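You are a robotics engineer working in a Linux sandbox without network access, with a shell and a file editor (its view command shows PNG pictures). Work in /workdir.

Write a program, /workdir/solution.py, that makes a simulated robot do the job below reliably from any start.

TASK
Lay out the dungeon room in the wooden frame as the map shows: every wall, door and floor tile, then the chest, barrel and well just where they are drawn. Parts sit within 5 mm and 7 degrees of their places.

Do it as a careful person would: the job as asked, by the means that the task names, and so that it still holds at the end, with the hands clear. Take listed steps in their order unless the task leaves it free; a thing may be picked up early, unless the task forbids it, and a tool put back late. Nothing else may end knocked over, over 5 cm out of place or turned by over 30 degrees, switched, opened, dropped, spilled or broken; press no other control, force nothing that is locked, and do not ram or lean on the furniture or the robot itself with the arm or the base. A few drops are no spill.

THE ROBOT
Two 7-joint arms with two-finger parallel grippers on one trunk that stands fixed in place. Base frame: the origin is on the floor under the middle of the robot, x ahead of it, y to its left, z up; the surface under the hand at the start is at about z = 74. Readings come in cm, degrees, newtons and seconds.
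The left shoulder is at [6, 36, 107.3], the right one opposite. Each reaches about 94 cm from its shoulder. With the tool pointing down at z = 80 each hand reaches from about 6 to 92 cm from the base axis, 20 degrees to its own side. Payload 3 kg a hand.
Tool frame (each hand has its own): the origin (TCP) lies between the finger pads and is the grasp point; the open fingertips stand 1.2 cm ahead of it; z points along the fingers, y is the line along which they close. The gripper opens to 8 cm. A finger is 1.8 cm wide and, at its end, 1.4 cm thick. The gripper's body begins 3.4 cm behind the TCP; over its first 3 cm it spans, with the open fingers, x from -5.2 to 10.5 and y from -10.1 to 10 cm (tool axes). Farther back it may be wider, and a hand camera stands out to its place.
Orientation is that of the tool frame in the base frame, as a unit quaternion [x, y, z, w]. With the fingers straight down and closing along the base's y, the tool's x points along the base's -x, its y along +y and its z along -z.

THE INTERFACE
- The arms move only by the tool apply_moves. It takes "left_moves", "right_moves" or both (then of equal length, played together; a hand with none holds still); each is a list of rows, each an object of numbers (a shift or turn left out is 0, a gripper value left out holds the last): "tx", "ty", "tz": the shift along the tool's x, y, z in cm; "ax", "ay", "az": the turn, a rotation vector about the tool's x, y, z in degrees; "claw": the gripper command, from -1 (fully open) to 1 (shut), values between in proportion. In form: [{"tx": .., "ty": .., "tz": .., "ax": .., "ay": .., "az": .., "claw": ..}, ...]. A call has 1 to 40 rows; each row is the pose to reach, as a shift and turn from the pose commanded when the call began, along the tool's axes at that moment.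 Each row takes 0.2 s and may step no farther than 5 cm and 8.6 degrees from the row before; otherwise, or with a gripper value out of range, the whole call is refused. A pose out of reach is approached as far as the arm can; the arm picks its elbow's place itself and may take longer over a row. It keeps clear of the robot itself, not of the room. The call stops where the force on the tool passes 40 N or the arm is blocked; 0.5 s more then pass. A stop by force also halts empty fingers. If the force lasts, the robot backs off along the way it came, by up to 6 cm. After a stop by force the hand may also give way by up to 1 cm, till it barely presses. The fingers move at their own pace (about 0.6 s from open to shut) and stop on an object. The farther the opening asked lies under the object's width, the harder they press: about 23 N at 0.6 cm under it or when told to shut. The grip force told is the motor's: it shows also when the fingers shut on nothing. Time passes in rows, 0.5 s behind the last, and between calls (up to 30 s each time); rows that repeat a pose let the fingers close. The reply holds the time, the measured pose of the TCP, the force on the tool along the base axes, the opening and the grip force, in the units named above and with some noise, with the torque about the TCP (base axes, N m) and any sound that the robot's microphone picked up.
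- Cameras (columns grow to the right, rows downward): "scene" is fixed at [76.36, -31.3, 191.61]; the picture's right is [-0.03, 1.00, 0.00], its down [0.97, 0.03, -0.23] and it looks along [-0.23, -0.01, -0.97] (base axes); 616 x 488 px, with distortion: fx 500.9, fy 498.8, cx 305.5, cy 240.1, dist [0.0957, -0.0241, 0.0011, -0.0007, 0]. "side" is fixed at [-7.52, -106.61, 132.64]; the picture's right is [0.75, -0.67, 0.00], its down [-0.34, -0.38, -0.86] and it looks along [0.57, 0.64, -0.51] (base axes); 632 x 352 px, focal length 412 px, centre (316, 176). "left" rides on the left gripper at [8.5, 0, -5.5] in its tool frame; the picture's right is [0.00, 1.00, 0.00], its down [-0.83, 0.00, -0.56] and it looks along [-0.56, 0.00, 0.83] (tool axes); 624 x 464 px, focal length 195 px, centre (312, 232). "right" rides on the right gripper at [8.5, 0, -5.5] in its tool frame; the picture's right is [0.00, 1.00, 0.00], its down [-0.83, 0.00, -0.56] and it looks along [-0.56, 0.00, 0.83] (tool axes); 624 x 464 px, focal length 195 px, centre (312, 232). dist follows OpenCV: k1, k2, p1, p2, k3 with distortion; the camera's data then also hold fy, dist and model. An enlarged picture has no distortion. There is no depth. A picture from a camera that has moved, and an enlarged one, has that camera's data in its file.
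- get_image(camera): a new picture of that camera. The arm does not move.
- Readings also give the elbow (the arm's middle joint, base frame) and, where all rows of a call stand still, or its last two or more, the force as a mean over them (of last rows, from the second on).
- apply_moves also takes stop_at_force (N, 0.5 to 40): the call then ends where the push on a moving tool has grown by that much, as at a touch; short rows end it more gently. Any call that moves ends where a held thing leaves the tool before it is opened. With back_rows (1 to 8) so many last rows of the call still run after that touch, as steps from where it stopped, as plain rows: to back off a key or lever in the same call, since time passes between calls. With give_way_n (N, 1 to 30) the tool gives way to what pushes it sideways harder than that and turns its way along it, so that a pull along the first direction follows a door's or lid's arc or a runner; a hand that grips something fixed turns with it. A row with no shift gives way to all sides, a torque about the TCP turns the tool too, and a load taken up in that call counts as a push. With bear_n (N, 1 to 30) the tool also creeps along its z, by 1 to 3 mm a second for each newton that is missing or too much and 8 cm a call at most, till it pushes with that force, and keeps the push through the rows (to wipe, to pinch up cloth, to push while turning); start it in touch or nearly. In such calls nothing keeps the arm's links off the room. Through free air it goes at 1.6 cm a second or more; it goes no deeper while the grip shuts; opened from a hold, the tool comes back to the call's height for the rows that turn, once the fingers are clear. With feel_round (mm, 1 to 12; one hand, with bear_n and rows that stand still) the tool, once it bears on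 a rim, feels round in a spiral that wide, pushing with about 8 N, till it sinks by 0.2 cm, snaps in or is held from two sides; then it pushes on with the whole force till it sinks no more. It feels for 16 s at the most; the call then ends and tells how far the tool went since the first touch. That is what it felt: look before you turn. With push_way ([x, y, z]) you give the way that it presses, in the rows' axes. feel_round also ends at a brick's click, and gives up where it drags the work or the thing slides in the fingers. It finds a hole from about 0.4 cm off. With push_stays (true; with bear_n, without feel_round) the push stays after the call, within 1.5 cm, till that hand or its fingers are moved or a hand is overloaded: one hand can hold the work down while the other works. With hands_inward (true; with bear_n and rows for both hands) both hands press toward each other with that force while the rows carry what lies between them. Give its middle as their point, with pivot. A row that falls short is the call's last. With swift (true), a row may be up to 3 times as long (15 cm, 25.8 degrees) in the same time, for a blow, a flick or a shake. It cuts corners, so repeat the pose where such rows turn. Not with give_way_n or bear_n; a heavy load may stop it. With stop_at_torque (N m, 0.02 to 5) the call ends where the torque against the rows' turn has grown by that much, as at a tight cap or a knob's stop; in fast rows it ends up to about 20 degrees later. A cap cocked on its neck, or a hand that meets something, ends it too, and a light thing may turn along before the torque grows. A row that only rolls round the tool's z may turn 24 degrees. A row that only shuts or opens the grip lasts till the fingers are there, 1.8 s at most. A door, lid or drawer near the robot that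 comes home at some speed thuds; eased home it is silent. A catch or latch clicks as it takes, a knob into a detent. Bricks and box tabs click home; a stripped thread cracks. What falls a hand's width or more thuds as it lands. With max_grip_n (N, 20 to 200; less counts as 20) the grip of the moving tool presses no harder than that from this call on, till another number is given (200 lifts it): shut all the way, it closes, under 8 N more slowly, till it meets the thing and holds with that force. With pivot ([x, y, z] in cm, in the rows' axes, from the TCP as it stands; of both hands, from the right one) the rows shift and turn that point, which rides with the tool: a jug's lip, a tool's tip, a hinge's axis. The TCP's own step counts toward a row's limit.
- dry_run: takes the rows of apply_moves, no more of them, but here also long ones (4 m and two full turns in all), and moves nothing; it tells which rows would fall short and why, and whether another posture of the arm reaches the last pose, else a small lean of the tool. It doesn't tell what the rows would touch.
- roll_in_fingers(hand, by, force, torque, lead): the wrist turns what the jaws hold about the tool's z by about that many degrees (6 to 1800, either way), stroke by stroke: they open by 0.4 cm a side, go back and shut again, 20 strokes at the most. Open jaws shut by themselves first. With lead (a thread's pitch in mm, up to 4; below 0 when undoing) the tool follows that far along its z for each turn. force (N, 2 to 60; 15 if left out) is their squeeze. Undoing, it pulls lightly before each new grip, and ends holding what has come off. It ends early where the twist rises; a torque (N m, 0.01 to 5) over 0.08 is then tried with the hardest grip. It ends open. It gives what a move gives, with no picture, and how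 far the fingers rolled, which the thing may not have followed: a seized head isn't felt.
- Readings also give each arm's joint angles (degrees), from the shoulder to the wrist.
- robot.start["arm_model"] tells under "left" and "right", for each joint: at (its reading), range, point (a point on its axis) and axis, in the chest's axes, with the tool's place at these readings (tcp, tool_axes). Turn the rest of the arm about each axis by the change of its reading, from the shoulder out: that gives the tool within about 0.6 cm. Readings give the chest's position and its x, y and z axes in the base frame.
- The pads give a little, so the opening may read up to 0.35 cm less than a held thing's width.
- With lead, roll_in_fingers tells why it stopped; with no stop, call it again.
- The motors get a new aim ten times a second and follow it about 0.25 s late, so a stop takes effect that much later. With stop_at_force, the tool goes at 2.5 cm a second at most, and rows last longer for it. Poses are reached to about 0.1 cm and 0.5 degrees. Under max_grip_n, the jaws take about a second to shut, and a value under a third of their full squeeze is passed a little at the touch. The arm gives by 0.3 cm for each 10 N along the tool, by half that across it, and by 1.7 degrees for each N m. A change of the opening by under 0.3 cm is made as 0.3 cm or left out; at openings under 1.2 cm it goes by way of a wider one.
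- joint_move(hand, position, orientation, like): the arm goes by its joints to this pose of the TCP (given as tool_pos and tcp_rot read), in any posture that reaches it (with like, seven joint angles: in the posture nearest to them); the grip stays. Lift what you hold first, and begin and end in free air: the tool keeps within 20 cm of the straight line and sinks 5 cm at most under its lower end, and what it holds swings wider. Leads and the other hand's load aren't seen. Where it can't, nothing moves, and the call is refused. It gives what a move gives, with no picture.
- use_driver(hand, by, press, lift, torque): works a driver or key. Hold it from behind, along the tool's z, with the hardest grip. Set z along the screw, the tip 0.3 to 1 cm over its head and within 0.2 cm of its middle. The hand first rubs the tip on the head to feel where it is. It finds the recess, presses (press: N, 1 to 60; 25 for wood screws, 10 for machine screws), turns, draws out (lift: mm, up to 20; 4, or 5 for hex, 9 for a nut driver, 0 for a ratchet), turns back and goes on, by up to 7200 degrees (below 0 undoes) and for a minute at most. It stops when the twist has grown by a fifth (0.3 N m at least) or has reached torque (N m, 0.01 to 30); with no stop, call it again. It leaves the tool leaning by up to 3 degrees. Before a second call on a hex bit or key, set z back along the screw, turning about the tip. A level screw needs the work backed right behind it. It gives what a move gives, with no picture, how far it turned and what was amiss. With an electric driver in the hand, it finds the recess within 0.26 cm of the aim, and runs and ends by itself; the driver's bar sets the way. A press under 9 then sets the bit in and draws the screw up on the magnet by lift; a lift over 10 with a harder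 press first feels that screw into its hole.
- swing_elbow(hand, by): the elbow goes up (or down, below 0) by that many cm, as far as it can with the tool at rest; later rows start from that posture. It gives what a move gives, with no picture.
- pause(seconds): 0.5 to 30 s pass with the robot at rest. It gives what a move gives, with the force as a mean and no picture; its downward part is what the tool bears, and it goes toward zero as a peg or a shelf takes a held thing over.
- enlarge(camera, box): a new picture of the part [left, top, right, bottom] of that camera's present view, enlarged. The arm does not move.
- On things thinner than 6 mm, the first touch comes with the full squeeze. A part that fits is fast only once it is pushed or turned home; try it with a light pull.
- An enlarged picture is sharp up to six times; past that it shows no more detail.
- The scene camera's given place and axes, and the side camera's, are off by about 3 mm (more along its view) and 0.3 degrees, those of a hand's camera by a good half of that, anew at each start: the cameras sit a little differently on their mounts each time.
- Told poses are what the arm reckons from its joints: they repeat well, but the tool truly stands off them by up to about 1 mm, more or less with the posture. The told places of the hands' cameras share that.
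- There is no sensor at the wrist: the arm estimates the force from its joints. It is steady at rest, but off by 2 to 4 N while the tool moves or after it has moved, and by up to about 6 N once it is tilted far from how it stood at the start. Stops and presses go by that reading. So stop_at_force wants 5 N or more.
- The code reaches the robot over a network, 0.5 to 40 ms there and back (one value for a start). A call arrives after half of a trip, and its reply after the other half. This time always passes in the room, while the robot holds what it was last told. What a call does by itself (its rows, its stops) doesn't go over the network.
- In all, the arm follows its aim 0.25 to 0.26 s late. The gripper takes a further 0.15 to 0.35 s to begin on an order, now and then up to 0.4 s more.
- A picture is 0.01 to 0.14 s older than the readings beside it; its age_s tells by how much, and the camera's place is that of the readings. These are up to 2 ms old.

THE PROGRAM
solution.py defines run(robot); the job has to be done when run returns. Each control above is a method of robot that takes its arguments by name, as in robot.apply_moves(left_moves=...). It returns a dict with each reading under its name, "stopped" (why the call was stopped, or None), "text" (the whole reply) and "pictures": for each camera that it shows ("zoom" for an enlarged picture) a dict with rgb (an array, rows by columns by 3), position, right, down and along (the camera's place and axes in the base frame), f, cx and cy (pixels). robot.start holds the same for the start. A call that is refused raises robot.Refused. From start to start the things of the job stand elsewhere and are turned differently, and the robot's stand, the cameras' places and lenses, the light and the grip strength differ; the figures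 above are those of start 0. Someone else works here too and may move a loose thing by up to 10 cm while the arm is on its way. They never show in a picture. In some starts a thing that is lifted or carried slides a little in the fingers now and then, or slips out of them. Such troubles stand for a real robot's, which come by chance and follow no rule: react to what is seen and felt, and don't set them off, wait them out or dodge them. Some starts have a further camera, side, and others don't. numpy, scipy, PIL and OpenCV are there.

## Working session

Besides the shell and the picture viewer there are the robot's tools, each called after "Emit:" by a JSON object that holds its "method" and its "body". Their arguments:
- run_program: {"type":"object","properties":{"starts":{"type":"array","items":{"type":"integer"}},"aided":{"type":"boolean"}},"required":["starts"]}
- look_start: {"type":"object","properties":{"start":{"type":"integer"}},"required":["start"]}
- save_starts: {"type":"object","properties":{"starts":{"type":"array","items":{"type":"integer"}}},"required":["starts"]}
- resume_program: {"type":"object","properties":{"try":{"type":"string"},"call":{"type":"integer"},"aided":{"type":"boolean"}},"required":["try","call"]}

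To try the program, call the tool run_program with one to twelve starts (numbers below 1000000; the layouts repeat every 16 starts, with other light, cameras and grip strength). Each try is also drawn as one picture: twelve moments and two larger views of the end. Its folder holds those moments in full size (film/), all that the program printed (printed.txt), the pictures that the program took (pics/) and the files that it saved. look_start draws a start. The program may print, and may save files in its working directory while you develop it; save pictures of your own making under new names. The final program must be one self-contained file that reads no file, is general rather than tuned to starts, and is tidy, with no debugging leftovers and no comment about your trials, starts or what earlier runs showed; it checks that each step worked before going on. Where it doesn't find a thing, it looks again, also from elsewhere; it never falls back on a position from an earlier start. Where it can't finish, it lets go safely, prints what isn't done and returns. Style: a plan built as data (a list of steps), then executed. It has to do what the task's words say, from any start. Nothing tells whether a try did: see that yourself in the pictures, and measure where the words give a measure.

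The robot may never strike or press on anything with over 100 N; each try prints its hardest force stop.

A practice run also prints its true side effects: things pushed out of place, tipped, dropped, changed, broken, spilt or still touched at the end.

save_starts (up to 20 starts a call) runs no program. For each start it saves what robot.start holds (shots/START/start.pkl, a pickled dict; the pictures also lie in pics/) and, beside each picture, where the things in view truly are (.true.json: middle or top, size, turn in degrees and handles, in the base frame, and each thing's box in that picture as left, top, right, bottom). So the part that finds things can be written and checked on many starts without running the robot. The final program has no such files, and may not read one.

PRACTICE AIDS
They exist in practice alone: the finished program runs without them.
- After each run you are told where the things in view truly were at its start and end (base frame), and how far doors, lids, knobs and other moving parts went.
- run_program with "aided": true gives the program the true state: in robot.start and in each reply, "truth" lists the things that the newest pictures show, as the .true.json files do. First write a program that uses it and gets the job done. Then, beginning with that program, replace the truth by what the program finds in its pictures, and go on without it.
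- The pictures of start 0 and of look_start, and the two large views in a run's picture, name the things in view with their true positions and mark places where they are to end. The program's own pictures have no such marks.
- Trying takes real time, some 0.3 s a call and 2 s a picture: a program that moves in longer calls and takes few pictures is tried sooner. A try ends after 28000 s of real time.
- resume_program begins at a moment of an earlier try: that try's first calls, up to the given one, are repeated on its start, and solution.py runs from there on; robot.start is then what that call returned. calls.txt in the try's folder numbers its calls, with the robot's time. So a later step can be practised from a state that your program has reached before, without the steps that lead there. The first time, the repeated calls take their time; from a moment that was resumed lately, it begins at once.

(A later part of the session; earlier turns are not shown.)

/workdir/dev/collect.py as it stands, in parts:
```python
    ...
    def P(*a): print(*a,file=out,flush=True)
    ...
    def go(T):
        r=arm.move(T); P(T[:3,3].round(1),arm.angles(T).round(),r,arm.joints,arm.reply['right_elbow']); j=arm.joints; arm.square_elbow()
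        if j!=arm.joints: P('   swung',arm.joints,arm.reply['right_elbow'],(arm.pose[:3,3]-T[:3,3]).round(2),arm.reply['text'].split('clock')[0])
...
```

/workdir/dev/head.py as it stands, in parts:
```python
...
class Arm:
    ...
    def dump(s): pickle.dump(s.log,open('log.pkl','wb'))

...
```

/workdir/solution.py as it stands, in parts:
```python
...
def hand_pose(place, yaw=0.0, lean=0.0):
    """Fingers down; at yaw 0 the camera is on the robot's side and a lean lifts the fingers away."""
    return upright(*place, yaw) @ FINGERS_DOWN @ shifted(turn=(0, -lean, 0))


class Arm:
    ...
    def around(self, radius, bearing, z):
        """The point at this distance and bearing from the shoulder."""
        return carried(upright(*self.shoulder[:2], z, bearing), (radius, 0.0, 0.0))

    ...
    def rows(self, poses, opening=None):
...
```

```bash
cd /workdir && cat src/e_frame.py dev/collect.py dev/core.py dev/stats2.py dev/t6.py dev/lib.py dev/tile.py
```

```text
# ---------------------------------------------------------------------------- frame and map

def find_frame(view):
    """The frame's rough pose from its ring of pale wood, or None."""
    red, green, blue = view.logs
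    wood = (red - blue > 0.35) & (red - green > 0.03) & (red > np.log(45)) & (view.clear > 0)
    top = TABLE_ABOUT + FRAME_FLOOR + RIM
    for blob in blobs(cv2.morphologyEx(wood.astype(np.uint8), cv2.MORPH_OPEN, disc(1)), 300)[:6]:
        points = view.on_level(np.argwhere(blob)[:, ::-1].astype(float), top)
        middle, sides, yaw = cv2.minAreaRect(points[:, :2].astype(np.float32))
        if np.abs(np.subtract(sides, 2 * FRAME_OUTER)).max() < 1.8:
            return upright(*middle, top - RIM, wrapped(yaw, 90))
    return None


def frame_lines():
    """The frame's edges and grid lines as (points, direction across, slope of the brightness)."""
    along = np.linspace(-1, 1, 40)
    lines = []
    for side in range(4):
        turn = upright(yaw=90 * side)
        marks = [(FRAME_OUTER, 11.0, RIM, -1), (FRAME_INNER, 9.8, RIM, 1)]
        marks += [(index * CELL, 9.3, 0.0, 0) for index in (-1, 0, 1) if side < 2]
        for offset, half, z, slope in marks:
            lines.append((carried(turn, lattice([offset], along * half, [z])), turn[:3, 0], slope))
    return lines


def match_line(view, points, direction, slope, reach):
    """Where an edge (slope +1, -1) or a bright line (slope 0) lies, near the points."""
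    pixels = view.project(points)
    normal = unit((pixels[-1] - pixels[0])[::-1] * (-1, 1))
    span = (view.project(points + reach * direction) - pixels) @ normal
    normals = np.tile(normal * np.sign(np.median(span)), (len(points), 1))
    steps, values = view.across(view.rgb[..., 0].copy(), pixels, normals, np.abs(span).max() + 5)
    seen = np.isfinite(values).all(1) & (sample(view.clear, pixels) > 0.99)
    seen &= view.depth(points) > 5
    values = np.nan_to_num(values)
    strength = (gaussian_filter1d(values, 2.0, axis=1, order=1) * slope if slope
                else -gaussian_filter1d(values, 2.5, axis=1, order=2) * 3)
    near = np.abs(steps) <= np.maximum(np.abs(span), 2)[:, None]
    best = np.where(near, strength, -np.inf).argmax(1)
    before, peak, after = (strength[np.arange(len(best)), best + k] for k in (-1, 0, 1))
    offset = steps[best] + np.clip((before - after) / (before - 2 * peak + after - 1e-6), -2, 2) / 4
    seen &= peak > 1.0
    return seen, pixels + offset[:, None] * normals, normals


def calibrate(views, frame):
    """Fit the frame's pose and the camera's correction to the views. Also gives the misfit."""
    def unpack(values):
        correction = shifted(*values[4:7], values[7:])
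        for view in views:
            view.pose = view.told @ correction
        return frame @ upright(*values[:4]), correction

    def misfit(values):
        pose, _ = unpack(values)
        offsets = [((view.project(carried(pose, points)) - pixels) * normals).sum(1)
                   for view, points, pixels, normals in matches]
        return np.concatenate(offsets + [values[4:7] / 0.2, values[7:] / 0.2])

    values = np.zeros(10)
    for reach in (0.8, 0.4, 0.2, 0.12):
        pose, _ = unpack(values)
        matches = []
        for view, (points, direction, slope) in itertools.product(views, frame_lines()):
            seen, pixels, normals = match_line(view, carried(pose, points),
                                               pose[:3, :3] @ direction, slope, reach)
            matches.append((view, points[seen], pixels[seen], normals[seen]))
        values = least_squares(misfit, values, loss="cauchy", f_scale=0.4 + 2 * reach).x
    return *unpack(values), np.median(np.abs(misfit(values)))


PLAN_CORNERS = np.array([(-1, 1, 0), (1, 1, 0), (1, -1, 0), (-1, -1, 0)]) * PLAN_SIDE / 2


def find_board(view):
    """The map's pose from the dark outline of its plan, or None. Its x is right and its y up."""
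    red, _, blue = view.logs
    paper = cv2.dilate(blue, disc(view.focal / 30))
    ink = (blue < paper - 0.6) & (paper > np.log(80)) & (view.solid > 0.5) & (view.clear > 0)
    for blob in blobs(ink, 400)[:8]:
        hull = cv2.convexHull(np.argwhere(blob)[:, ::-1].astype(np.float32))
        quad = cv2.approxPolyDP(hull, 0.02 * cv2.arcLength(hull, True), True)[:, 0]
        if len(quad) != 4 or not 0.1 < blob.sum() / cv2.contourArea(hull) < 0.4:
            continue
        quad = sharpened_quad(quad, blob)
        quad = np.roll(quad, -np.argmax([view.rays(quad[k] / 2 + quad[(k + 1) % 4] / 2)[2]
                                         for k in range(4)]), axis=0)
        _, turn, shift = cv2.solvePnP(PLAN_CORNERS, (quad - view.centre) / view.focal, np.eye(3),
                                      None, flags=cv2.SOLVEPNP_IPPE_SQUARE)
        board = view.pose @ shifted(*shift.ravel(), np.degrees(turn.ravel()))
        foot = carried(board, (0.0, BOARD[0, 1], 0.0))
        error = length(view.project(carried(board, PLAN_CORNERS)) - quad).max()
        if error < 3 and abs(foot[2] - TABLE_ABOUT) < 3 and 30 < tilt_of(board) < 95:
            return board
    return None


def sharpened_quad(quad, blob):
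    """The corners of a blob, clockwise in the picture, from lines fitted to its four sides."""
    outline = max(cv2.findContours(blob.astype(np.uint8), cv2.RETR_EXTERNAL,
                                   cv2.CHAIN_APPROX_NONE)[0], key=len)[:, 0].astype(np.float32)
    quad = quad[np.argsort(np.arctan2(*(quad - quad.mean(0)).T[::-1]))]
    lines = []
    for start, end in zip(quad, np.roll(quad, -1, axis=0)):
        normal = unit((end - start)[::-1] * (1, -1))
        near = outline[np.abs((outline - start) @ normal) < 5]
        dx, dy, x, y = cv2.fitLine(near, cv2.DIST_L1, 0, 0.01, 0.01).ravel()
        lines.append((dy, -dx, dx * y - dy * x))
    meets = np.cross(np.roll(lines, 1, axis=0), lines).astype(float)
    return meets[:, :2] / meets[:, 2:]


@dataclass
class Drawing:
    """What the map shows, in the frame's axes: x away from the robot and y to its left."""
    doors: set = field(default_factory=set)     # (row, column) of the cells with a door
    grates: set = field(default_factory=set)
    props: dict = field(default_factory=dict)   # kind: (x, y, yaw)


def read_map(view, board):
    """The Drawing on the map, or None if part of it is hidden or makes no sense."""
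    side = 60 * CELLS
    steps = ((np.arange(side) + 0.5) / side - 0.5) * PLAN_SIDE
    rows, columns = np.meshgrid(steps, steps, indexing="ij")
    pixels = view.project(carried(board, np.stack([-columns, rows, 0 * rows], -1)))
    if sample(view.clear, pixels).mean() < 0.995:
        return None
    rgb = sample(view.rgb, pixels) + 6
    rgb /= np.median(rgb, axis=(0, 1))
    red, green, blue = np.log(rgb).transpose(2, 0, 1)
    inner = np.maximum(abs(rows), abs(columns)) < 0.44 * PLAN_SIDE
    warm = red - blue > 0.4
    marks = {"chest": inner & warm & (red - green > 0.85),
             "barrel": inner & warm & (red - green < 0.7),
             "well": inner & (blue - red > 0.55)}
    dark = inner & (rgb.max(2) < 0.5) & ~warm

    def opened(mask):
        return cv2.morphologyEx(mask.astype(np.uint8), cv2.MORPH_OPEN, disc(3))

    def cell(blob):
        return tuple((np.argwhere(blob).mean(0) * CELLS // side).astype(int).tolist())

    drawing = Drawing()
    drawing.doors = {cell(blob) for blob in blobs(opened(warm & ~inner), 120)}
    drawing.grates = {cell(blob) for blob in blobs(dark, 600)}
    for kind, mask in marks.items():
        found = blobs(opened(mask), 150)
        if len(found) != 1:
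            return None
        points = (np.argwhere(found[0]) + 0.5 - side / 2) / side * CELLS * CELL
        axis = np.linalg.eigh(np.cov(points.T))[1][:, 1]
        yaw = np.degrees(np.arctan2(axis[1], axis[0])) if FORMS[kind].period else 0.0
        drawing.props[kind] = (*points.mean(0), yaw)
    return drawing


import pickle
def run(robot):
    left=Arm(robot,'left'); arm=Arm(robot,'right'); eye=Eye(robot,arm); log=[]
    out=open('log.txt','w')
    def P(*a): print(*a,file=out,flush=True)
    def shot(tag,pts=None):
        v=eye.look(pts); log.append(dict(tag=tag,pic=dict(rgb=v.rgb.astype(np.uint8),f=v.focal,cx=v.centre[0]+.5,cy=v.centre[1]+.5,right=v.told[:3,0],down=v.told[:3,1],along=v.told[:3,2],position=v.told[:3,3]),opening=arm.opening,hand=arm.pose)); return v
    def go(T):
        r=arm.move(T); P(T[:3,3].round(1),arm.angles(T).round(),r,arm.joints,arm.reply['right_elbow']); j=arm.joints; arm.square_elbow()
        if j!=arm.joints: P('   swung',arm.joints,arm.reply['right_elbow'],(arm.pose[:3,3]-T[:3,3]).round(2),arm.reply['text'].split('clock')[0])
    P(left.move(hand_pose((32,min(left.pose[1,3],20),112)),hand_pose((30,34,112))),left.joints)
    go(hand_pose((48,-36,102))); v=shot('first')
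    frame=find_frame(v); P(frame.round(2)); views=[v]
    rim=carried(frame,corners(box((-12.5,12.5),(-12.5,12.5),(0,.6))))
    for yaw in (-90,180,90,0):
        go(frame@hand_pose((0,0,14),yaw)); views.append(shot('cal',rim))
    go(frame@hand_pose((-4,0,13),0,-28)); views.append(shot('cal',rim))
    go(frame@hand_pose((-5,6,29),0,40)); v=shot('map'); views.append(v)
    frame,eye.correction,mis=calibrate(views,frame); P(frame.round(3),eye.correction[:3,3].round(3),turn_of(eye.correction).round(3),mis)
    board=find_board(v); P(board)
    if board is not None:
        v=shot('map2',carried(board,PLAN_CORNERS*1.15)); board=find_board(v); P(board.round(3),read_map(v,board))
    for r,b,t in [(38,48,0),(38,0,0),(38,-50,0),(64,-36,0),(62,0,0),(64,30,0),(72,33,180),(72,14,180),(72,-18,180),(72,-37,180)]:
        go(hand_pose(arm.around(r,b,100),b+t)); shot('survey')
    go(hand_pose(arm.around(55,0,100)))
    pickle.dump(dict(log=log,mount=eye.mount,frame=frame,board=board,correction=eye.correction),open('log.pkl','wb'))
    print('ok')
"""Lay out the dungeon room in the wooden frame as the map shows it.

The right hand does the work and its camera does the looking. The program measures the frame,
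reads the map, builds a list of steps from it and executes them, checking each one by sight.
Lengths are in cm, angles in degrees, poses are 4 x 4 matrices in the base frame.
"""

import itertools
from dataclasses import dataclass, field
from functools import cached_property

import cv2
import numpy as np
from scipy.ndimage import gaussian_filter1d
from scipy.optimize import least_squares
from scipy.spatial.transform import Rotation


class Trouble(Exception):
    """A step went wrong in a way that a new look and a new attempt may mend."""


class Stuck(Exception):
    """The job cannot go on."""


# ---------------------------------------------------------------------------- geometry

UP = np.array([0.0, 0.0, 1.0])


def shifted(x=0.0, y=0.0, z=0.0, turn=(0.0, 0.0, 0.0)):
    """A pose from a shift and a rotation vector."""
    pose = np.eye(4)
    pose[:3, :3] = cv2.Rodrigues(np.radians(np.asarray(turn, float)))[0]
    pose[:3, 3] = x, y, z
    return pose


def upright(x=0.0, y=0.0, z=0.0, yaw=0.0):
    return shifted(x, y, z, (0.0, 0.0, yaw))


def raised(pose, height):
    return shifted(z=height) @ pose


def inverse(pose):
    back = np.eye(4)
    back[:3, :3] = pose[:3, :3].T
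    back[:3, 3] = -pose[:3, 3] @ pose[:3, :3]
    return back


def carried(pose, points):
    return np.asarray(points) @ pose[:3, :3].T + pose[:3, 3]


def turn_of(pose):
    return Rotation.from_matrix(pose[:3, :3]).as_rotvec(degrees=True)


def yaw_of(pose):
    return np.degrees(np.arctan2(pose[1, 0] - pose[0, 1], pose[0, 0] + pose[1, 1]))


def tilt_of(pose):
    return np.degrees(np.arccos(np.clip(pose[2, 2], -1, 1)))


def wrapped(angle, period=360.0):
    return (angle + period / 2) % period - period / 2


def length(vector):
    return np.linalg.norm(vector, axis=-1)


def unit(vector):
    return vector / (length(vector)[..., None] + 1e-12)


def spaced(low, high, step):
    return np.linspace(low, high, int(np.ceil((high - low) / step - 1e-9)) + 1)


def lattice(*axes):
    return np.stack(np.meshgrid(*axes, indexing="ij"), -1).reshape(-1, len(axes))


def box(xs, ys, zs):
    """A box as its lowest and its highest corner."""
    return np.array([sorted(xs), sorted(ys), sorted(zs)], float).T


def corners(block, bevel=0.0):
    """The vertices of a box whose edges are bevelled."""
    if not bevel:
        return lattice(*block.T)
    insets = [np.outer([1, -1], 1 - axis) * bevel for axis in np.eye(3)]
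    return np.vstack([lattice(*(block + inset).T) for inset in insets])


def surface(block, step):
    points = lattice(*(spaced(low, high, step) for low, high in block.T))
    return points[(np.isclose(points, block[0]) | np.isclose(points, block[1])).any(1)]


def gap_to_boxes(points, blocks):
    """The least distance from the points to any of the boxes; negative inside."""
    if not len(points):
        return np.inf
    beyond = np.maximum(blocks[:, None, 0] - points, points - blocks[:, None, 1])
    return (length(np.maximum(beyond, 0)) + np.minimum(beyond.max(-1), 0)).min()


def revolved(profile):
    angles = np.radians(np.arange(0, 360, 15))
    return np.array([(r * np.cos(a), r * np.sin(a), z) for r, z in profile for a in angles])


# ---------------------------------------------------------------------------- the things

CELLS = 4
CELL = 5.17                 # pitch of the frame's grid
FRAME_INNER = 10.35         # half widths of the frame; its origin is the middle of its floor
FRAME_OUTER = 11.95
FRAME_FLOOR = 0.97          # above the table
RIM = 0.6                   # above the frame's floor
PLAN_SIDE = 24.1            # the square plan on the map; the map's origin is its middle
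BOARD = box((-14.3, 27.9), (-15.1, 15.1), (-0.5, 0.0))
TABLE_ABOUT = 74.0

TILE = 5.08
HALF = TILE / 2
PAVING = 0.9
WALL_TOP = 5.9
WALL_MIDDLE = 1.95
WALL_THICK = 1.08

PLATE = box((-HALF, HALF), (-HALF, HALF), (0.0, 0.25))
FLOOR = box((-HALF, HALF), (-HALF, HALF), (0.0, PAVING))
NORTH_WALL = box((-HALF, HALF), (1.41, 2.49), (0.0, WALL_TOP))
WEST_WALL = box((-2.49, -1.41), (-HALF, HALF), (0.0, WALL_TOP))
STONES = box((-2.5, 2.5), (-2.5, 2.5), (0.1, PAVING))
NORTH_STONES = box((-2.47, 2.47), (1.41, 2.49), (0.6, WALL_TOP))
WEST_STONES = box((-2.49, -1.41), (-2.47, 2.47), (0.6, WALL_TOP))


@dataclass(eq=False)
class Form:
    """The shape of a piece, with its origin under its middle."""
    name: str
    blocks: list            # boxes that enclose it
    solids: list            # convex parts that make its outline in a picture
    period: float           # the least turn about the vertical that leaves it alike; 0 if round
    pinches: list           # how it is best held: (x, y, z of the TCP, closing direction, width)

    @cached_property
    def points(self):
        return np.vstack([surface(block, 0.65) for block in self.blocks])

    @cached_property
    def height(self):
        return max(block[1, 2] for block in self.blocks)


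PAVED = [corners(PLATE), corners(STONES, 0.2)]
FLAT = Form("flat", [FLOOR], PAVED, 90, [(0, 0, 1.4, 0, TILE), (0, 0, 1.4, 90, TILE)])
< truncated lines 359-617 >
...f):
        """0 on the green mat and 1 on anything else, with soft edges."""
        red, green, blue = self.logs
        greenness = green - (red + blue) / 2
        likely = (greenness > 0.15) & (green - red > 0.22)
        level = np.median(greenness[likely]) if likely.mean() > 0.05 else 0.29
        margin = np.minimum.reduce([greenness - level + 0.14, 0.7 * (green - red - 0.14),
                                    green - blue + 0.02])
        solid = np.clip(0.5 - margin / 0.2, 0, 1).astype(np.float32)
        count, labels, stats, _ = cv2.connectedComponentsWithStats((solid < 0.5).astype(np.uint8),
                                                                   connectivity=4)
        # Doors are dark green, so dark green islands count as solid.
        shade = np.bincount(labels.ravel(), green.ravel(), count) / np.maximum(stats[:, 4], 1)
        small = stats[:, 4] < 0.06 * solid.size
        islands = (small & (shade < np.log(50))) | (stats[:, 4] < 25)
        islands[0] = False
        solid[cv2.dilate(islands[labels].astype(np.uint8), disc(1)) > 0] = 1
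        return solid

    def across(self, layer, pixels, normals, reach):
        """Profiles of a layer through the pixels, along their normals, in half pixels."""
        steps = np.arange(-np.ceil(reach), np.ceil(reach) + 0.1, 0.5)
        return steps, sample(layer, pixels[:, None] + steps[:, None] * normals[:, None], np.nan)


class Eye:
    """The camera on a hand. Its told pose is a little off; correction makes up for that."""

    def __init__(self, robot, arm):
        self.robot, self.arm = robot, arm
        self.whole = robot.start["pictures"][arm.hand]
        self.mount = inverse(arm.pose) @ camera_pose(self.whole)
        self.correction = np.eye(4)

    def look(self, points=None):
        """A picture, enlarged to the given points or to all that lies beyond the fingers."""
        size = np.array(self.whole["rgb"].shape[1::-1])
        if points is None:
            low, high = size * (0.165, 0.0), size * (0.835, 0.67)
        else:
            local = carried(inverse(self.arm.pose @ self.mount), points)
            pixels = self.whole["f"] * local[:, :2] / np.maximum(local[:, 2:], 0.2)
            pixels += self.whole["cx"], self.whole["cy"]
            half = size / 2 * np.clip((np.ptp(pixels, axis=0) / size).max(), 1 / 6, 1)
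            middle = np.clip((pixels.min(0) + pixels.max(0)) / 2, half, size - half)
            low, high = middle - half, middle + half
        bounds = np.round(np.r_[low, high]).astype(int).tolist()
        reply = self.robot.enlarge(camera=self.arm.hand, box=bounds)
        return View(reply["pictures"]["zoom"], self, self.arm.opening)


# ---------------------------------------------------------------------------- frame and map

def find_frame(view):
    """The frame's rough pose from its ring of pale wood, or None."""
    red, green, blue = view.logs
    wood = (red - blue > 0.35) & (red - green > 0.03) & (red > np.log(45)) & (view.clear > 0)
    top = TABLE_ABOUT + FRAME_FLOOR + RIM
    for blob in blobs(cv2.morphologyEx(wood.astype(np.uint8), cv2.MORPH_OPEN, disc(1)), 300)[:6]:
        points = view.on_level(np.argwhere(blob)[:, ::-1].astype(float), top)
        middle, sides, yaw = cv2.minAreaRect(points[:, :2].astype(np.float32))
        if np.abs(np.subtract(sides, 2 * FRAME_OUTER)).max() < 1.8:
            return upright(*middle, top - RIM, wrapped(yaw, 90))
    return None


def frame_lines():
    """The frame's edges and grid lines as (points, direction across, slope of the brightness)."""
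    along = np.linspace(-1, 1, 40)
    lines = []
    for side in range(4):
        turn = upright(yaw=90 * side)
        marks = [(FRAME_OUTER, 11.0, RIM, -1), (FRAME_INNER, 9.8, RIM, 1)]
        marks += [(index * CELL, 9.3, 0.0, 0) for index in (-1, 0, 1) if side < 2]
        for offset, half, z, slope in marks:
            lines.append((carried(turn, lattice([offset], along * half, [z])), turn[:3, 0], slope))
    return lines


def match_line(view, points, direction, slope, reach):
    """Where an edge (slope +1, -1) or a bright line (slope 0) lies, near the points."""
    pixels = view.project(points)
    normal = unit((pixels[-1] - pixels[0])[::-1] * (-1, 1))
    span = (view.project(points + reach * direction) - pixels) @ normal
    normals = np.tile(normal * np.sign(np.median(span)), (len(points), 1))
    steps, values = view.across(view.rgb[..., 0].copy(), pixels, normals, np.abs(span).max() + 5)
    seen = np.isfinite(values).all(1) & (sample(view.clear, pixels) > 0.99)
    seen &= view.depth(points) > 5
    values = np.nan_to_num(values)
    strength = (gaussian_filter1d(values, 2.0, axis=1, order=1) * slope if slope
                else -gaussian_filter1d(values, 2.5, axis=1, order=2) * 3)
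    near = np.abs(steps) <= np.maximum(np.abs(span), 2)[:, None]
    best = np.where(near, strength, -np.inf).argmax(1)
    before, peak, after = (strength[np.arange(len(best)), best + k] for k in (-1, 0, 1))
    offset = steps[best] + np.clip((before - after) / (before - 2 * peak + after - 1e-6), -2, 2) / 4
    seen &= peak > 1.0
    return seen, pixels + offset[:, None] * normals, normals


def calibrate(views, frame):
    """Fit the frame's pose and the camera's correction to the views. Also gives the misfit."""
    def unpack(values):
        correction = shifted(*values[4:7], values[7:])
        for view in views:
            view.pose = view.told @ correction
        return frame @ upright(*values[:4]), correction

    def misfit(values):
        pose, _ = unpack(values)
        offsets = [((view.project(carried(pose, points)) - pixels) * normals).sum(1)
                   for view, points, pixels, normals in matches]
        return np.concatenate(offsets + [values[4:7] / 0.2, values[7:] / 0.2])

    values = np.zeros(10)
    for reach in (0.8, 0.4, 0.2, 0.12):
        pose, _ = unpack(values)
        matches = []
        for view, (points, direction, slope) in itertools.product(views, frame_lines()):
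            seen, pixels, normals = match_line(view, carried(pose, points),
                                               pose[:3, :3] @ direction, slope, reach)
            matches.append((view, points[seen], pixels[seen], normals[seen]))
        values = least_squares(misfit, values, loss="cauchy", f_scale=0.4 + 2 * reach).x
    return *unpack(values), np.median(np.abs(misfit(values)))


PLAN_CORNERS = np.array([(-1, 1, 0), (1, 1, 0), (1, -1, 0), (-1, -1, 0)]) * PLAN_SIDE / 2


def find_board(view):
    """The map's pose from the dark outline of its plan, or None. Its x is right and its y up."""
    red, _, blue = view.logs
    paper = cv2.dilate(blue, disc(view.focal / 30))
    ink = (blue < paper - 0.6) & (paper > np.log(80)) & (view.solid > 0.5) & (view.clear > 0)
    for blob in blobs(ink, 400)[:8]:
        hull = cv2.convexHull(np.argwhere(blob)[:, ::-1].astype(np.float32))
        quad = cv2.approxPolyDP(hull, 0.02 * cv2.arcLength(hull, True), True)[:, 0]
        if len(quad) != 4 or not 0.1 < blob.sum() / cv2.contourArea(hull) < 0.4:
            continue
        quad = sharpened_quad(quad, blob)
        quad = np.roll(quad, -np.argmax([view.rays(quad[k] / 2 + quad[(k + 1) % 4] / 2)[2]
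                                         for k in range(4)]), axis=0)
        _, turn, shift = cv2.solvePnP(PLAN_CORNERS, (quad - view.centre) / view.focal, np.eye(3),
                                      None, flags=cv2.SOLVEPNP_IPPE_SQUARE)
        board = view.pose @ shifted(*shift.ravel(), np.degrees(turn.ravel()))
        foot = carried(board, (0.0, BOARD[0, 1], 0.0))
        error = length(view.project(carried(board, PLAN_CORNERS)) - quad).max()
        if error < 3 and abs(foot[2] - TABLE_ABOUT) < 3 and 30 < tilt_of(board) < 95:
            return board
    return None


def sharpened_quad(quad, blob):
    """The corners of a blob, clockwise in the picture, from lines fitted to its four sides."""
    outline = max(cv2.findContours(blob.astype(np.uint8), cv2.RETR_EXTERNAL,
                                   cv2.CHAIN_APPROX_NONE)[0], key=len)[:, 0].astype(np.float32)
    quad = quad[np.argsort(np.arctan2(*(quad - quad.mean(0)).T[::-1]))]
    lines = []
    for start, end in zip(quad, np.roll(quad, -1, axis=0)):
        normal = unit((end - start)[::-1] * (1, -1))
        near = outline[np.abs((outline - start) @ normal) < 5]
        dx, dy, x, y = cv2.fitLine(near, cv2.DIST_L1, 0, 0.01, 0.01).ravel()
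        lines.append((dy, -dx, dx * y - dy * x))
    meets = np.cross(np.roll(lines, 1, axis=0), lines).astype(float)
    return meets[:, :2] / meets[:, 2:]


@dataclass
class Drawing:
    """What the map shows, in the frame's axes: x away from the robot and y to its left."""
    doors: set = field(default_factory=set)     # (row, column) of the cells with a door
    grates: set = field(default_factory=set)
    props: dict = field(default_factory=dict)   # kind: (x, y, yaw)


def read_map(view, board):
    """The Drawing on the map, or None if part of it is hidden or makes no sense."""
    side = 60 * CELLS
    steps = ((np.arange(side) + 0.5) / side - 0.5) * PLAN_SIDE
    rows, columns = np.meshgrid(steps, steps, indexing="ij")
    pixels = view.project(carried(board, np.stack([-columns, rows, 0 * rows], -1)))
    if sample(view.clear, pixels).mean() < 0.995:
        return None
    rgb = sample(view.rgb, pixels) + 6
    rgb /= np.median(rgb, axis=(0, 1))
    red, green, blue = np.log(rgb).transpose(2, 0, 1)
    inner = np.maximum(abs(rows), abs(columns)) < 0.44 * PLAN_SIDE
    warm = red - blue > 0.4
    marks = {"chest": inner & warm & (red - green > 0.85),
             "barrel": inner & warm & (red - green < 0.7),
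             "well": inner & (blue - red > 0.55)}
    dark = inner & (rgb.max(2) < 0.5) & ~warm

    def opened(mask):
        return cv2.morphologyEx(mask.astype(np.uint8), cv2.MORPH_OPEN, disc(3))

    def cell(blob):
        return tuple((np.argwhere(blob).mean(0) * CELLS // side).astype(int).tolist())

    drawing = Drawing()
    drawing.doors = {cell(blob) for blob in blobs(opened(warm & ~inner), 120)}
    drawing.grates = {cell(blob) for blob in blobs(dark, 600)}
    for kind, mask in marks.items():
        found = blobs(opened(mask), 150)
        if len(found) != 1:
            return None
        points = (np.argwhere(found[0]) + 0.5 - side / 2) / side * CELLS * CELL
        axis = np.linalg.eigh(np.cov(points.T))[1][:, 1]
        yaw = np.degrees(np.arctan2(axis[1], axis[0])) if FORMS[kind].period else 0.0
        drawing.props[kind] = (*points.mean(0), yaw)
    return drawing

import json,glob,numpy as np
def truth(s):
    T={}
    for f in glob.glob(f'/workdir/shots/{s}/pics/*.true.json'):
        for t in json.load(open(f))['things']:
            T[(t['name'],tuple(t['centre']))]=t
    return list(T.values())
if __name__=='__main__':
  for s in range(16):
    out=[]
    for t in truth(s):
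        x,y,_=t['centre']; rr=np.hypot(x-6,y+36); rl=np.hypot(x-6,y-36)
        if rr>77: out.append(f"{t['name'][:6]}({x},{y}) R{rr:.0f} L{rl:.0f}")
    print(s,'; '.join(out))
import sys; sys.path.insert(0,'dev')
from core import *
import pickle, lib
np.set_printoptions(suppress=True,linewidth=200)
class E: pass
L=pickle.load(open('runs/004_start0/log.pkl','rb'))
eye=E(); eye.mount=shifted(8.5,0,-5.56); eye.mount[:3,:3]=np.array([[0,1,0],[-.8273,0,-.5618],[-.5618,0,.8273]]).T; eye.correction=np.eye(4)
V=[View(l['pic'],eye,8) for l in L]
f=find_frame(V[2]); print(f)
f,c,m=calibrate(V[:5]+V[24:27],f); print(f.round(3),c[:3,3],turn_of(c),m)
b=find_board(V[26]); print(b.round(2)); print(read_map(V[26],b))
for s in range(16):
    d=pickle.load(open(f'shots/{s}/start.pkl','rb')); v=View(d['pictures']['right'],eye,8); f=find_frame(v); print(s,None if f is None else (f[:2,3].round(1),yaw_of(f).round(1)),end='; ')
lib.save('dev/a.png',lib.sheet([(v.rgb*(.4+.6*v.clear[...,None])).astype(np.uint8),(v.solid*255).astype(np.uint8),(V[16].solid*255).astype(np.uint8)],3,.8))
import json,cv2,numpy as np
class Cam:
        d=json.load(open(path+'.json')); s.d=d
        s.rgb=cv2.imread(path+'.png')[...,::-1].copy()
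        s.p=np.array(d['position']); s.R=np.array([d['right'],d['down'],d['along']])
        s.f=d['f']; s.fy=d.get('fy',s.f); s.cx=d['cx']; s.cy=d['cy']; s.dist=d.get('dist')
    def proj(s,X):
        q=(np.asarray(X,float)-s.p)@s.R.T
        x,y=q[...,0]/q[...,2],q[...,1]/q[...,2]
        if s.dist is not None:
            k1,k2,p1,p2,k3=s.dist; r=x*x+y*y; g=1+k1*r+k2*r*r+k3*r**3
            x,y=x*g+2*p1*x*y+p2*(r+2*x*x),y*g+p1*(r+2*y*y)+2*p2*x*y
        return np.stack([s.f*x+s.cx,s.fy*y+s.cy],-1)
    def ray(s,uv):
        uv=np.asarray(uv,float)
        return np.stack([(uv[...,0]-s.cx)/s.f,(uv[...,1]-s.cy)/s.fy,np.ones(uv.shape[:-1])],-1)@s.R
    def back(s,uv,z):
        r=s.ray(uv); return s.p+r*((z-s.p[2])/r[...,2])[...,None]
    def plane(s,o,a,b,w,h,res):
        u,v=np.meshgrid(np.arange(int(w/res))*res,np.arange(int(h/res))*res)
        X=np.array(o)+u[...,None]*np.array(a)+v[...,None]*np.array(b)
        m=s.proj(X).astype(np.float32)
        return cv2.remap(s.rgb,m[...,0],m[...,1],cv2.INTER_CUBIC)
def tri(obs):
    A=np.zeros((3,3));b=np.zeros(3)
    for c,uv in obs:
        r=c.ray(uv);r/=np.linalg.norm(r);M=np.eye(3)-np.outer(r,r);A+=M;b+=M@c.p
    X=np.linalg.solve(A,b)
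    return X,[np.round(c.proj(X)-uv,1) for c,uv in obs]
def save(p,im): cv2.imwrite(p,np.ascontiguousarray(im[...,::-1]) if im.ndim==3 else im)
import pickle
class PC(Cam):
    def __init__(s,d):
        s.d=d; s.rgb=np.asarray(d['rgb']); s.p=np.array(d['position']); s.R=np.array([d['right'],d['down'],d['along']])
        s.f=d['f']; s.fy=d.get('fy',s.f); s.cx=d['cx']; s.cy=d['cy']; s.dist=d.get('dist')
def sheet(ims,cols,sc=1,labels=None):
    ims=[cv2.resize(np.ascontiguousarray(i),None,fx=sc,fy=sc,interpolation=cv2.INTER_AREA if sc<1 else cv2.INTER_CUBIC) for i in ims]
    ims=[np.dstack([i]*3) if i.ndim==2 else i for i in ims]
    H=max(i.shape[0] for i in ims);W=max(i.shape[1] for i in ims)
    M=np.zeros((H*((len(ims)+cols-1)//cols),W*cols,3),np.uint8)
    for k,i in enumerate(ims):
        y,x=k//cols*H,k%cols*W
        M[y:y+i.shape[0],x:x+i.shape[1]]=i
        if labels is not None: cv2.putText(M,str(labels[k]),(x+4,y+14),0,0.5,(255,255,0),1)
    return M
import sys,cv2,numpy as np
out=sys.argv[1]; cols=int(sys.argv[2]); sc=float(sys.argv[3]); fs=sys.argv[4:]
ims=[cv2.imread(f) for f in fs]
ims=[cv2.resize(i,None,fx=sc,fy=sc,interpolation=cv2.INTER_AREA if sc<1 else cv2.INTER_CUBIC) for i in ims]
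H=max(i.shape[0] for i in ims);W=max(i.shape[1] for i in ims)
rows=(len(ims)+cols-1)//cols
M=np.zeros((H*rows,W*cols,3),np.uint8)
for k,(i,f) in enumerate(zip(ims,fs)):
    y,x=k//cols*H,k%cols*W
    M[y:y+i.shape[0],x:x+i.shape[1]]=i
    cv2.putText(M,f.split('/')[-1][:-4],(x+4,y+14),0,0.5,(0,255,255),1)
cv2.imwrite(out,M)
```

```bash
cd /workdir && python - <<'E'
s=open('dev/collect.py').read()
s=s.replace("    pickle.dump(","""    for r in (22,26,30,78,82,86):
        go(hand_pose(arm.around(55,-20,100)))
        T=hand_pose(arm.around(r,-20,79),-20)
        d=robot.dry_run(**arm.rows([T])); P(r,{k:v for k,v in d.items() if k!='pictures'})
    pickle.dump(""")
open('dev/collect.py','w').write(s)
E
cat src/[a-e]_*.py dev/collect.py > solution.py
```

```text
(no output)
```

Emit:
{"method": "run_program", "body": {"starts": [6,13]}}

```text
start 6: the program ran to its end; ended at 71 s after 52 calls; force stops 0; side effects: none; picture: runs/005_start6/film.png
truly, at the start (base frame, cm): flagstone tile middle [40.0, -21.1, 74.4], turned -1.0 degrees; iron grate tile middle [39.7, -65.0, 74.4], turned 92.0 degrees; flagstone tile middle [72.0, -15.3, 74.4], turned -105.0 degrees; flagstone tile middle [49.2, -62.2, 74.4], turned -52.0 degrees; straight wall tile middle [39.3, -33.3, 76.9], turned 145.0 degrees; double door corner tile middle [66.5, -71.8, 76.9], turned 18.0 degrees; blind corner tile middle [62.1, -15.7, 76.9], turned -48.0 degrees; straight wall tile middle [62.5, -60.2, 76.9], turned 92.0 degrees; straight wall tile middle [90.4, -6.3, 76.9], turned 122.0 degrees; door wall tile middle [29.3, -58.2, 76.9], turned -49.0 degrees; straight wall tile middle [60.4, -5.1, 76.9], turned -84.0 degrees; straight wall tile middle [71.7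, -57.6, 76.9], turned -139.0 degrees; straight wall tile middle [51.8, -10.3, 76.9], turned -57.0 degrees; blind corner tile middle [83.7, -74.1, 76.9], turned 112.0 degrees; door wall tile middle [70.1, -1.9, 76.9], turned -15.0 degrees; blind corner tile middle [50.3, -82.1, 76.9], turned 63.0 degrees
truly, at the end (base frame, cm): flagstone tile middle [40.0, -21.1, 74.4], turned -1.0 degrees; iron grate tile middle [39.7, -65.0, 74.4], turned 92.0 degrees; flagstone tile middle [72.0, -15.3, 74.4], turned -105.0 degrees; flagstone tile middle [49.2, -62.2, 74.4], turned -52.0 degrees; straight wall tile middle [39.3, -33.3, 76.9], turned 145.0 degrees; double door corner tile middle [66.5, -71.8, 76.9], turned 18.0 degrees; blind corner tile middle [62.1, -15.7, 76.9], turned -48.0 degrees; straight wall tile middle [62.5, -60.2, 76.9], turned 92.0 degrees; straight wall tile middle [90.4, -6.3, 76.9], turned 122.0 degrees; door wall tile middle [29.3, -58.2, 76.9], turned -49.0 degrees; straight wall tile middle [60.4, -5.1, 76.9], turned -84.0 degrees; straight wall tile middle [71.7, -57.6, 76.9], turned -139.0 degrees; straight wall tile middle [51.8, -10.3, 76.9], turned -57.0 degrees; blind corner tile middle [83.7, -74.1, 76.9], turned 112.0 degrees; door wall tile middle [70.1, -1.9, 76.9], turned -15.0 degrees; blind corner tile middle [50.3, -82.1, 76.9], turned 63.0 degrees
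ok

start 13: the program ran to its end; ended at 72 s after 51 calls; force stops 0; side effects: none; picture: runs/005_start13/film.png
truly, at the start (base frame, cm): flagstone tile middle [73.1, -21.0, 74.4], turned -82.0 degrees; iron grate tile middle [33.3, -44.3, 74.4], turned -4.0 degrees; flagstone tile middle [37.1, -11.7, 74.4], turned -80.0 degrees; flagstone tile middle [73.1, -58.0, 74.4], turned -7.0 degrees; straight wall tile middle [73.1, -8.6, 76.9], turned -11.0 degrees; double door corner tile middle [46.1, -69.4, 76.9], turned -172.0 degrees; blind corner tile middle [78.9, -0.5, 76.9], turned -26.0 degrees; straight wall tile middle [64.4, -74.5, 76.9], turned 107.0 degrees; straight wall tile middle [51.3, -14.4, 76.9], turned 174.0 degrees; door wall tile middle [85.1, -70.9, 76.9], turned -145.0 degrees; straight wall tile middle [38.5, -25.6, 76.9], turned 127.0 degrees; straight wall tile middle [44.5, -46.3, 76.9], turned 103.0 degrees; straight wall tile middle [61.3, -7.9, 76.9], turned -164.0 degrees; blind corner tile middle [56.2, -59.3, 76.9], turned -167.0 degrees; door wall tile middle [56.8, 8.6, 76.9], turned 91.0 degrees; blind corner tile middle [64.5, -60.8, 76.9], turned 12.0 degrees
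truly, at the end (base frame, cm): flagstone tile middle [73.1, -21.0, 74.4], turned -82.0 degrees; iron grate tile middle [33.3, -44.3, 74.4], turned -4.0 degrees; flagstone tile middle [37.1, -11.7, 74.4], turned -80.0 degrees; flagstone tile middle [73.1, -58.0, 74.4], turned -7.0 degrees; straight wall tile middle [73.1, -8.6, 76.9], turned -11.0 degrees; double door corner tile middle [46.1, -69.4, 76.9], turned -172.0 degrees; blind corner tile middle [78.9, -0.5, 76.9], turned -26.0 degrees; straight wall tile middle [64.4, -74.5, 76.9], turned 107.0 degrees; straight wall tile middle [51.3, -14.4, 76.9], turned 174.0 degrees; door wall tile middle [85.1, -70.9, 76.9], turned -145.0 degrees; straight wall tile middle [38.5, -25.6, 76.9], turned 127.0 degrees; straight wall tile middle [44.5, -46.3, 76.9], turned 103.0 degrees; straight wall tile middle [61.3, -7.9, 76.9], turned -164.0 degrees; blind corner tile middle [56.2, -59.3, 76.9], turned -167.0 degrees; door wall tile middle [56.8, 8.6, 76.9], turned 91.0 degrees; blind corner tile middle [64.5, -60.8, 76.9], turned 12.0 degrees
ok
```

```bash
cd /workdir && cat runs/005_start13/log.txt | cut -c1-700
```

```text
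None [16.7, -62.5, -8.9, 159.1, -7.8, 83.1, 13.5]
[ 48. -36. 102.] [ 0. -0.  0.] None [-2.1, -18.3, 2.0, 146.4, 0.8, 52.0, -0.5] [3.89, -35.6, 139.92]
[[  1.     0.     0.    60.95]
 [ -0.     1.     0.   -37.01]
 [  0.     0.     1.    74.97]
 [  0.     0.     0.     1.  ]]
[ 61. -37.  89.] [ -0.   0. -90.] None [-3.1, 15.9, 2.1, 127.2, -0.8, 37.2, 89.5] [22.58, -36.6, 135.37]
[ 61. -37.  89.] [  0.   0. 180.] None [-43.0, 21.2, 41.8, 126.8, -22.7, 39.1, -165.4] [22.3, -43.69, 134.5]
   swung [-32.1, 18.4, 30.8, 127.2, -15.5, 37.6, -170.2] [22.39, -41.31, 135.09] [-0.01  0.02  0.  ] 
[ 61. -37.  89.] [ 0. -0. 90.] None [-18.3, 16.6, 17.1, 127.2, -8.0, 37.2, -85.4] [22.49, -38.9, 135.3]
[ 61. -37.  89.] [-0. -0. -0.] None [-5.5, 15.8, 4.3, 127.4, -1.7, 36.7, 0.2] [22.51, -36.88, 135.5]
[ 57. -37.  88.] [ 0. 28. -0.] None [-4.7, 24.3, 4.0, 112.5, -2.3, 71.2, 0.3] [26.49, -37.09, 132.71]
[ 56. -31. 104.] [ -0. -40.  -0.] None [-12.0, -14.5, 16.2, 156.2, -12.5, -1.8, 18.2] [6.31, -33.69, 139.91]
[[ 1.0000e+00  1.0000e-03  0.0000e+00  6.1056e+01]
 [-1.0000e-03  1.0000e+00  0.0000e+00 -3.7151e+01]
 [ 0.0000e+00  0.0000e+00  1.0000e+00  7.4931e+01]
 [ 0.0000e+00  0.0000e+00  0.0000e+00  1.0000e+00]] [-0.084 -0.064  0.054] [-0.015 -0.037  0.088] 0.18081247929205654
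[[ 7.76042356e-03  5.14468333e-01 -8.57490204e-01  8.58407456e+01]
 [-9.99954861e-01 -3.13330493e-03 -1.09835767e-02 -3.12938035e+01]
 [-8.36902995e-03  8.57499667e-01  5.14414784e-01  8.72989203e+01]
 [ 0.00000000e+00  0.00000000e+00  0.00000000e+00  1.00000000e+00]]
[[-1.0000e-02  4.9500e-01 -8.6900e-01  8.5531e+01]
 [-1.0000e+00 -3.0000e-03  1.0000e-02 -3.1226e+01]
 [ 2.0000e-03  8.6900e-01  4.9500e-01  8.7412e+01]
 [ 0.0000e+00  0.0000e+00  0.0000e+00  1.0000e+00]] Drawing(doors={(0, 2), (3, 3), (2, 0)}, grates={(2, 1)}, props={'chest': (np.float64(2.628083333333333), np.float64(2.585), np.float64(90.0)), 'barrel': (np.float64(-2.571000629722922), np.float64(2.5785971872376154), 0.0), 'well': (np.float64(-2.571530031821798), np.float64(-2.5918892203659505), 0.0)})
[ 31.4  -7.8 100. ] [ 0. -0. 48.] None [33.0, -24.6, 15.5, 154.8, 8.0, 49.3, -6.2] [-0.2, -37.41, 139.3]
[ 44. -36. 100.] [ 0. -0.  0.] None [3.2, -23.7, -3.5, 154.6, -1.6, 49.2, 0.9] [0.91, -36.79, 139.5]
[ 30.4 -65.1 100. ] [ -0.  -0. -50.] None [-28.3, -26.1, -22.4, 154.8, -12.1, 50.0, 9.3] [-1.71, -35.39, 139.0]
[ 57.8 -73.6 100. ] [ -0.  -0. -36.] None [-19.6, 20.8, -18.1, 102.4, 7.1, 58.2, -4.2] [22.61, -44.61, 134.1]
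[ 68. -36. 100.] [ 0. -0.  0.] None [1.6, 16.0, -1.6, 108.1, 0.5, 55.9, -0.5] [22.7, -35.8, 135.4]
[ 61.4  -4.  100. ] [ 0. -0. 30.] None [19.2, 20.0, 12.1, 102.8, -5.0, 57.7, 3.4] [22.81, -28.31, 134.18]
[ 66.4   3.2 100. ] [ -0.   0. 213.] None [5.9, 40.9, 38.2, 77.8, -25.5, 70.0, -167.3] [30.89, -28.29, 127.0]
   swung [27.6, 34.9, 7.2, 78.9, -4.4, 66.5, -177.8] [27.51, -23.6, 128.5] [0.04 0.01 0.07] 
[ 75.9 -18.6 100. ] [ -0.   0. 194.] None [14.1, 34.5, -0.1, 79.2, 0.0, 66.2, -180.1] [30.0, -30.03, 128.7]
[ 74.5 -58.2 100. ] [  0.   0. 162.] None [-10.1, 34.9, -10.5, 79.3, 6.4, 66.3, -183.5] [30.1, -41.82, 128.58]
[ 63.5 -79.3 100. ] [  0.   0. 143.] None [-23.8, 35.7, -17.6, 79.3, 10.9, 66.7, -185.4] [27.7, -48.32, 128.4]
[ 61. -36. 100.] [ 0. -0.  0.] None [22.2, 5.0, -22.7, 123.5, 2.9, 51.6, -2.3] [16.79, -35.0, 138.09]
[ 57.7 -54.8 100. ] [ 0. -0.  0.] None [10.1, 5.9, -30.5, 123.2, 3.7, 51.9, -22.5] [16.92, -38.28, 138.01]
22 {'stopped': None, 'text': 'right hand would fall short: row 1 (row 1: joint 4 at its end (1 is at the shoulder); short by 2.3 cm and 1.0 degrees; another posture of the arm reaches the last pose)', 'right hand would fall short': 'row 1 (row 1: joint 4 at its end (1 is at the shoulder); short by 2.3 cm and 1.0 degrees; another posture of the arm reaches the last pose)'}
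[ 57.7 -54.8 100. ] [ 0. -0.  0.] None [10.1, 5.8, -30.5, 123.2, 3.6, 52.1, -22.4] [16.92, -38.28, 138.01]
26 {'stopped': None, 'text': 'every row is in reach', 'every row is in reach': ''}
[ 57.7 -54.8 100. ] [ 0. -0.  0.] None [10.1, 5.6, -30.5, 123.6, 3.3, 51.3, -22.2] [16.7, -38.29, 138.1]
30 {'stopped': None, 'text': 'every row is in reach', 'every row is in reach': ''}
[ 57.7 -54.8 100. ] [ 0. -0.  0.] None [9.9, 5.8, -30.4, 123.3, 4.2, 51.8, -23.4] [16.81, -38.39, 138.0]
78 {'stopped': None, 'text': 'every row is in reach', 'every row is in reach': ''}
[ 57.7 -54.8 100. ] [ 0. -0.  0.] None [10.0, 6.0, -30.5, 123.0, 3.7, 52.0, -22.6] [17.0, -38.31, 137.99]
82 {'stopped': None, 'text': 'right hand would fall short: row 1 (row 1: the arm is stretched; short by 2.0 cm and 1.0 degrees; no clear posture reaches the last pose from here; it does with the tool turned by [-10.0, -28.0, 0.0] degrees about the base axes)', 'right hand would fall short': 'row 1 (row 1: the arm is stretched; short by 2.0 cm and 1.0 degrees; no clear posture reaches the last pose from here; it does with the tool turned by [-10.0, -28.0, 0.0] degrees about the base axes)'}
[ 57.7 -54.8 100. ] [ 0. -0.  0.] None [10.1, 5.6, -30.4, 123.6, 3.3, 51.3, -22.1] [16.79, -38.3, 138.0]
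86 {'stopped': None, 'text': 'right hand would fall short: row 1 (row 1: the arm is stretched; short by 6.5 cm and 3.0 degrees; no clear posture reaches the last pose from here)', 'right hand would fall short': 'row 1 (row 1: the arm is stretched; short by 6.5 cm and 3.0 degrees; no clear posture reaches the last pose from here)'}
```

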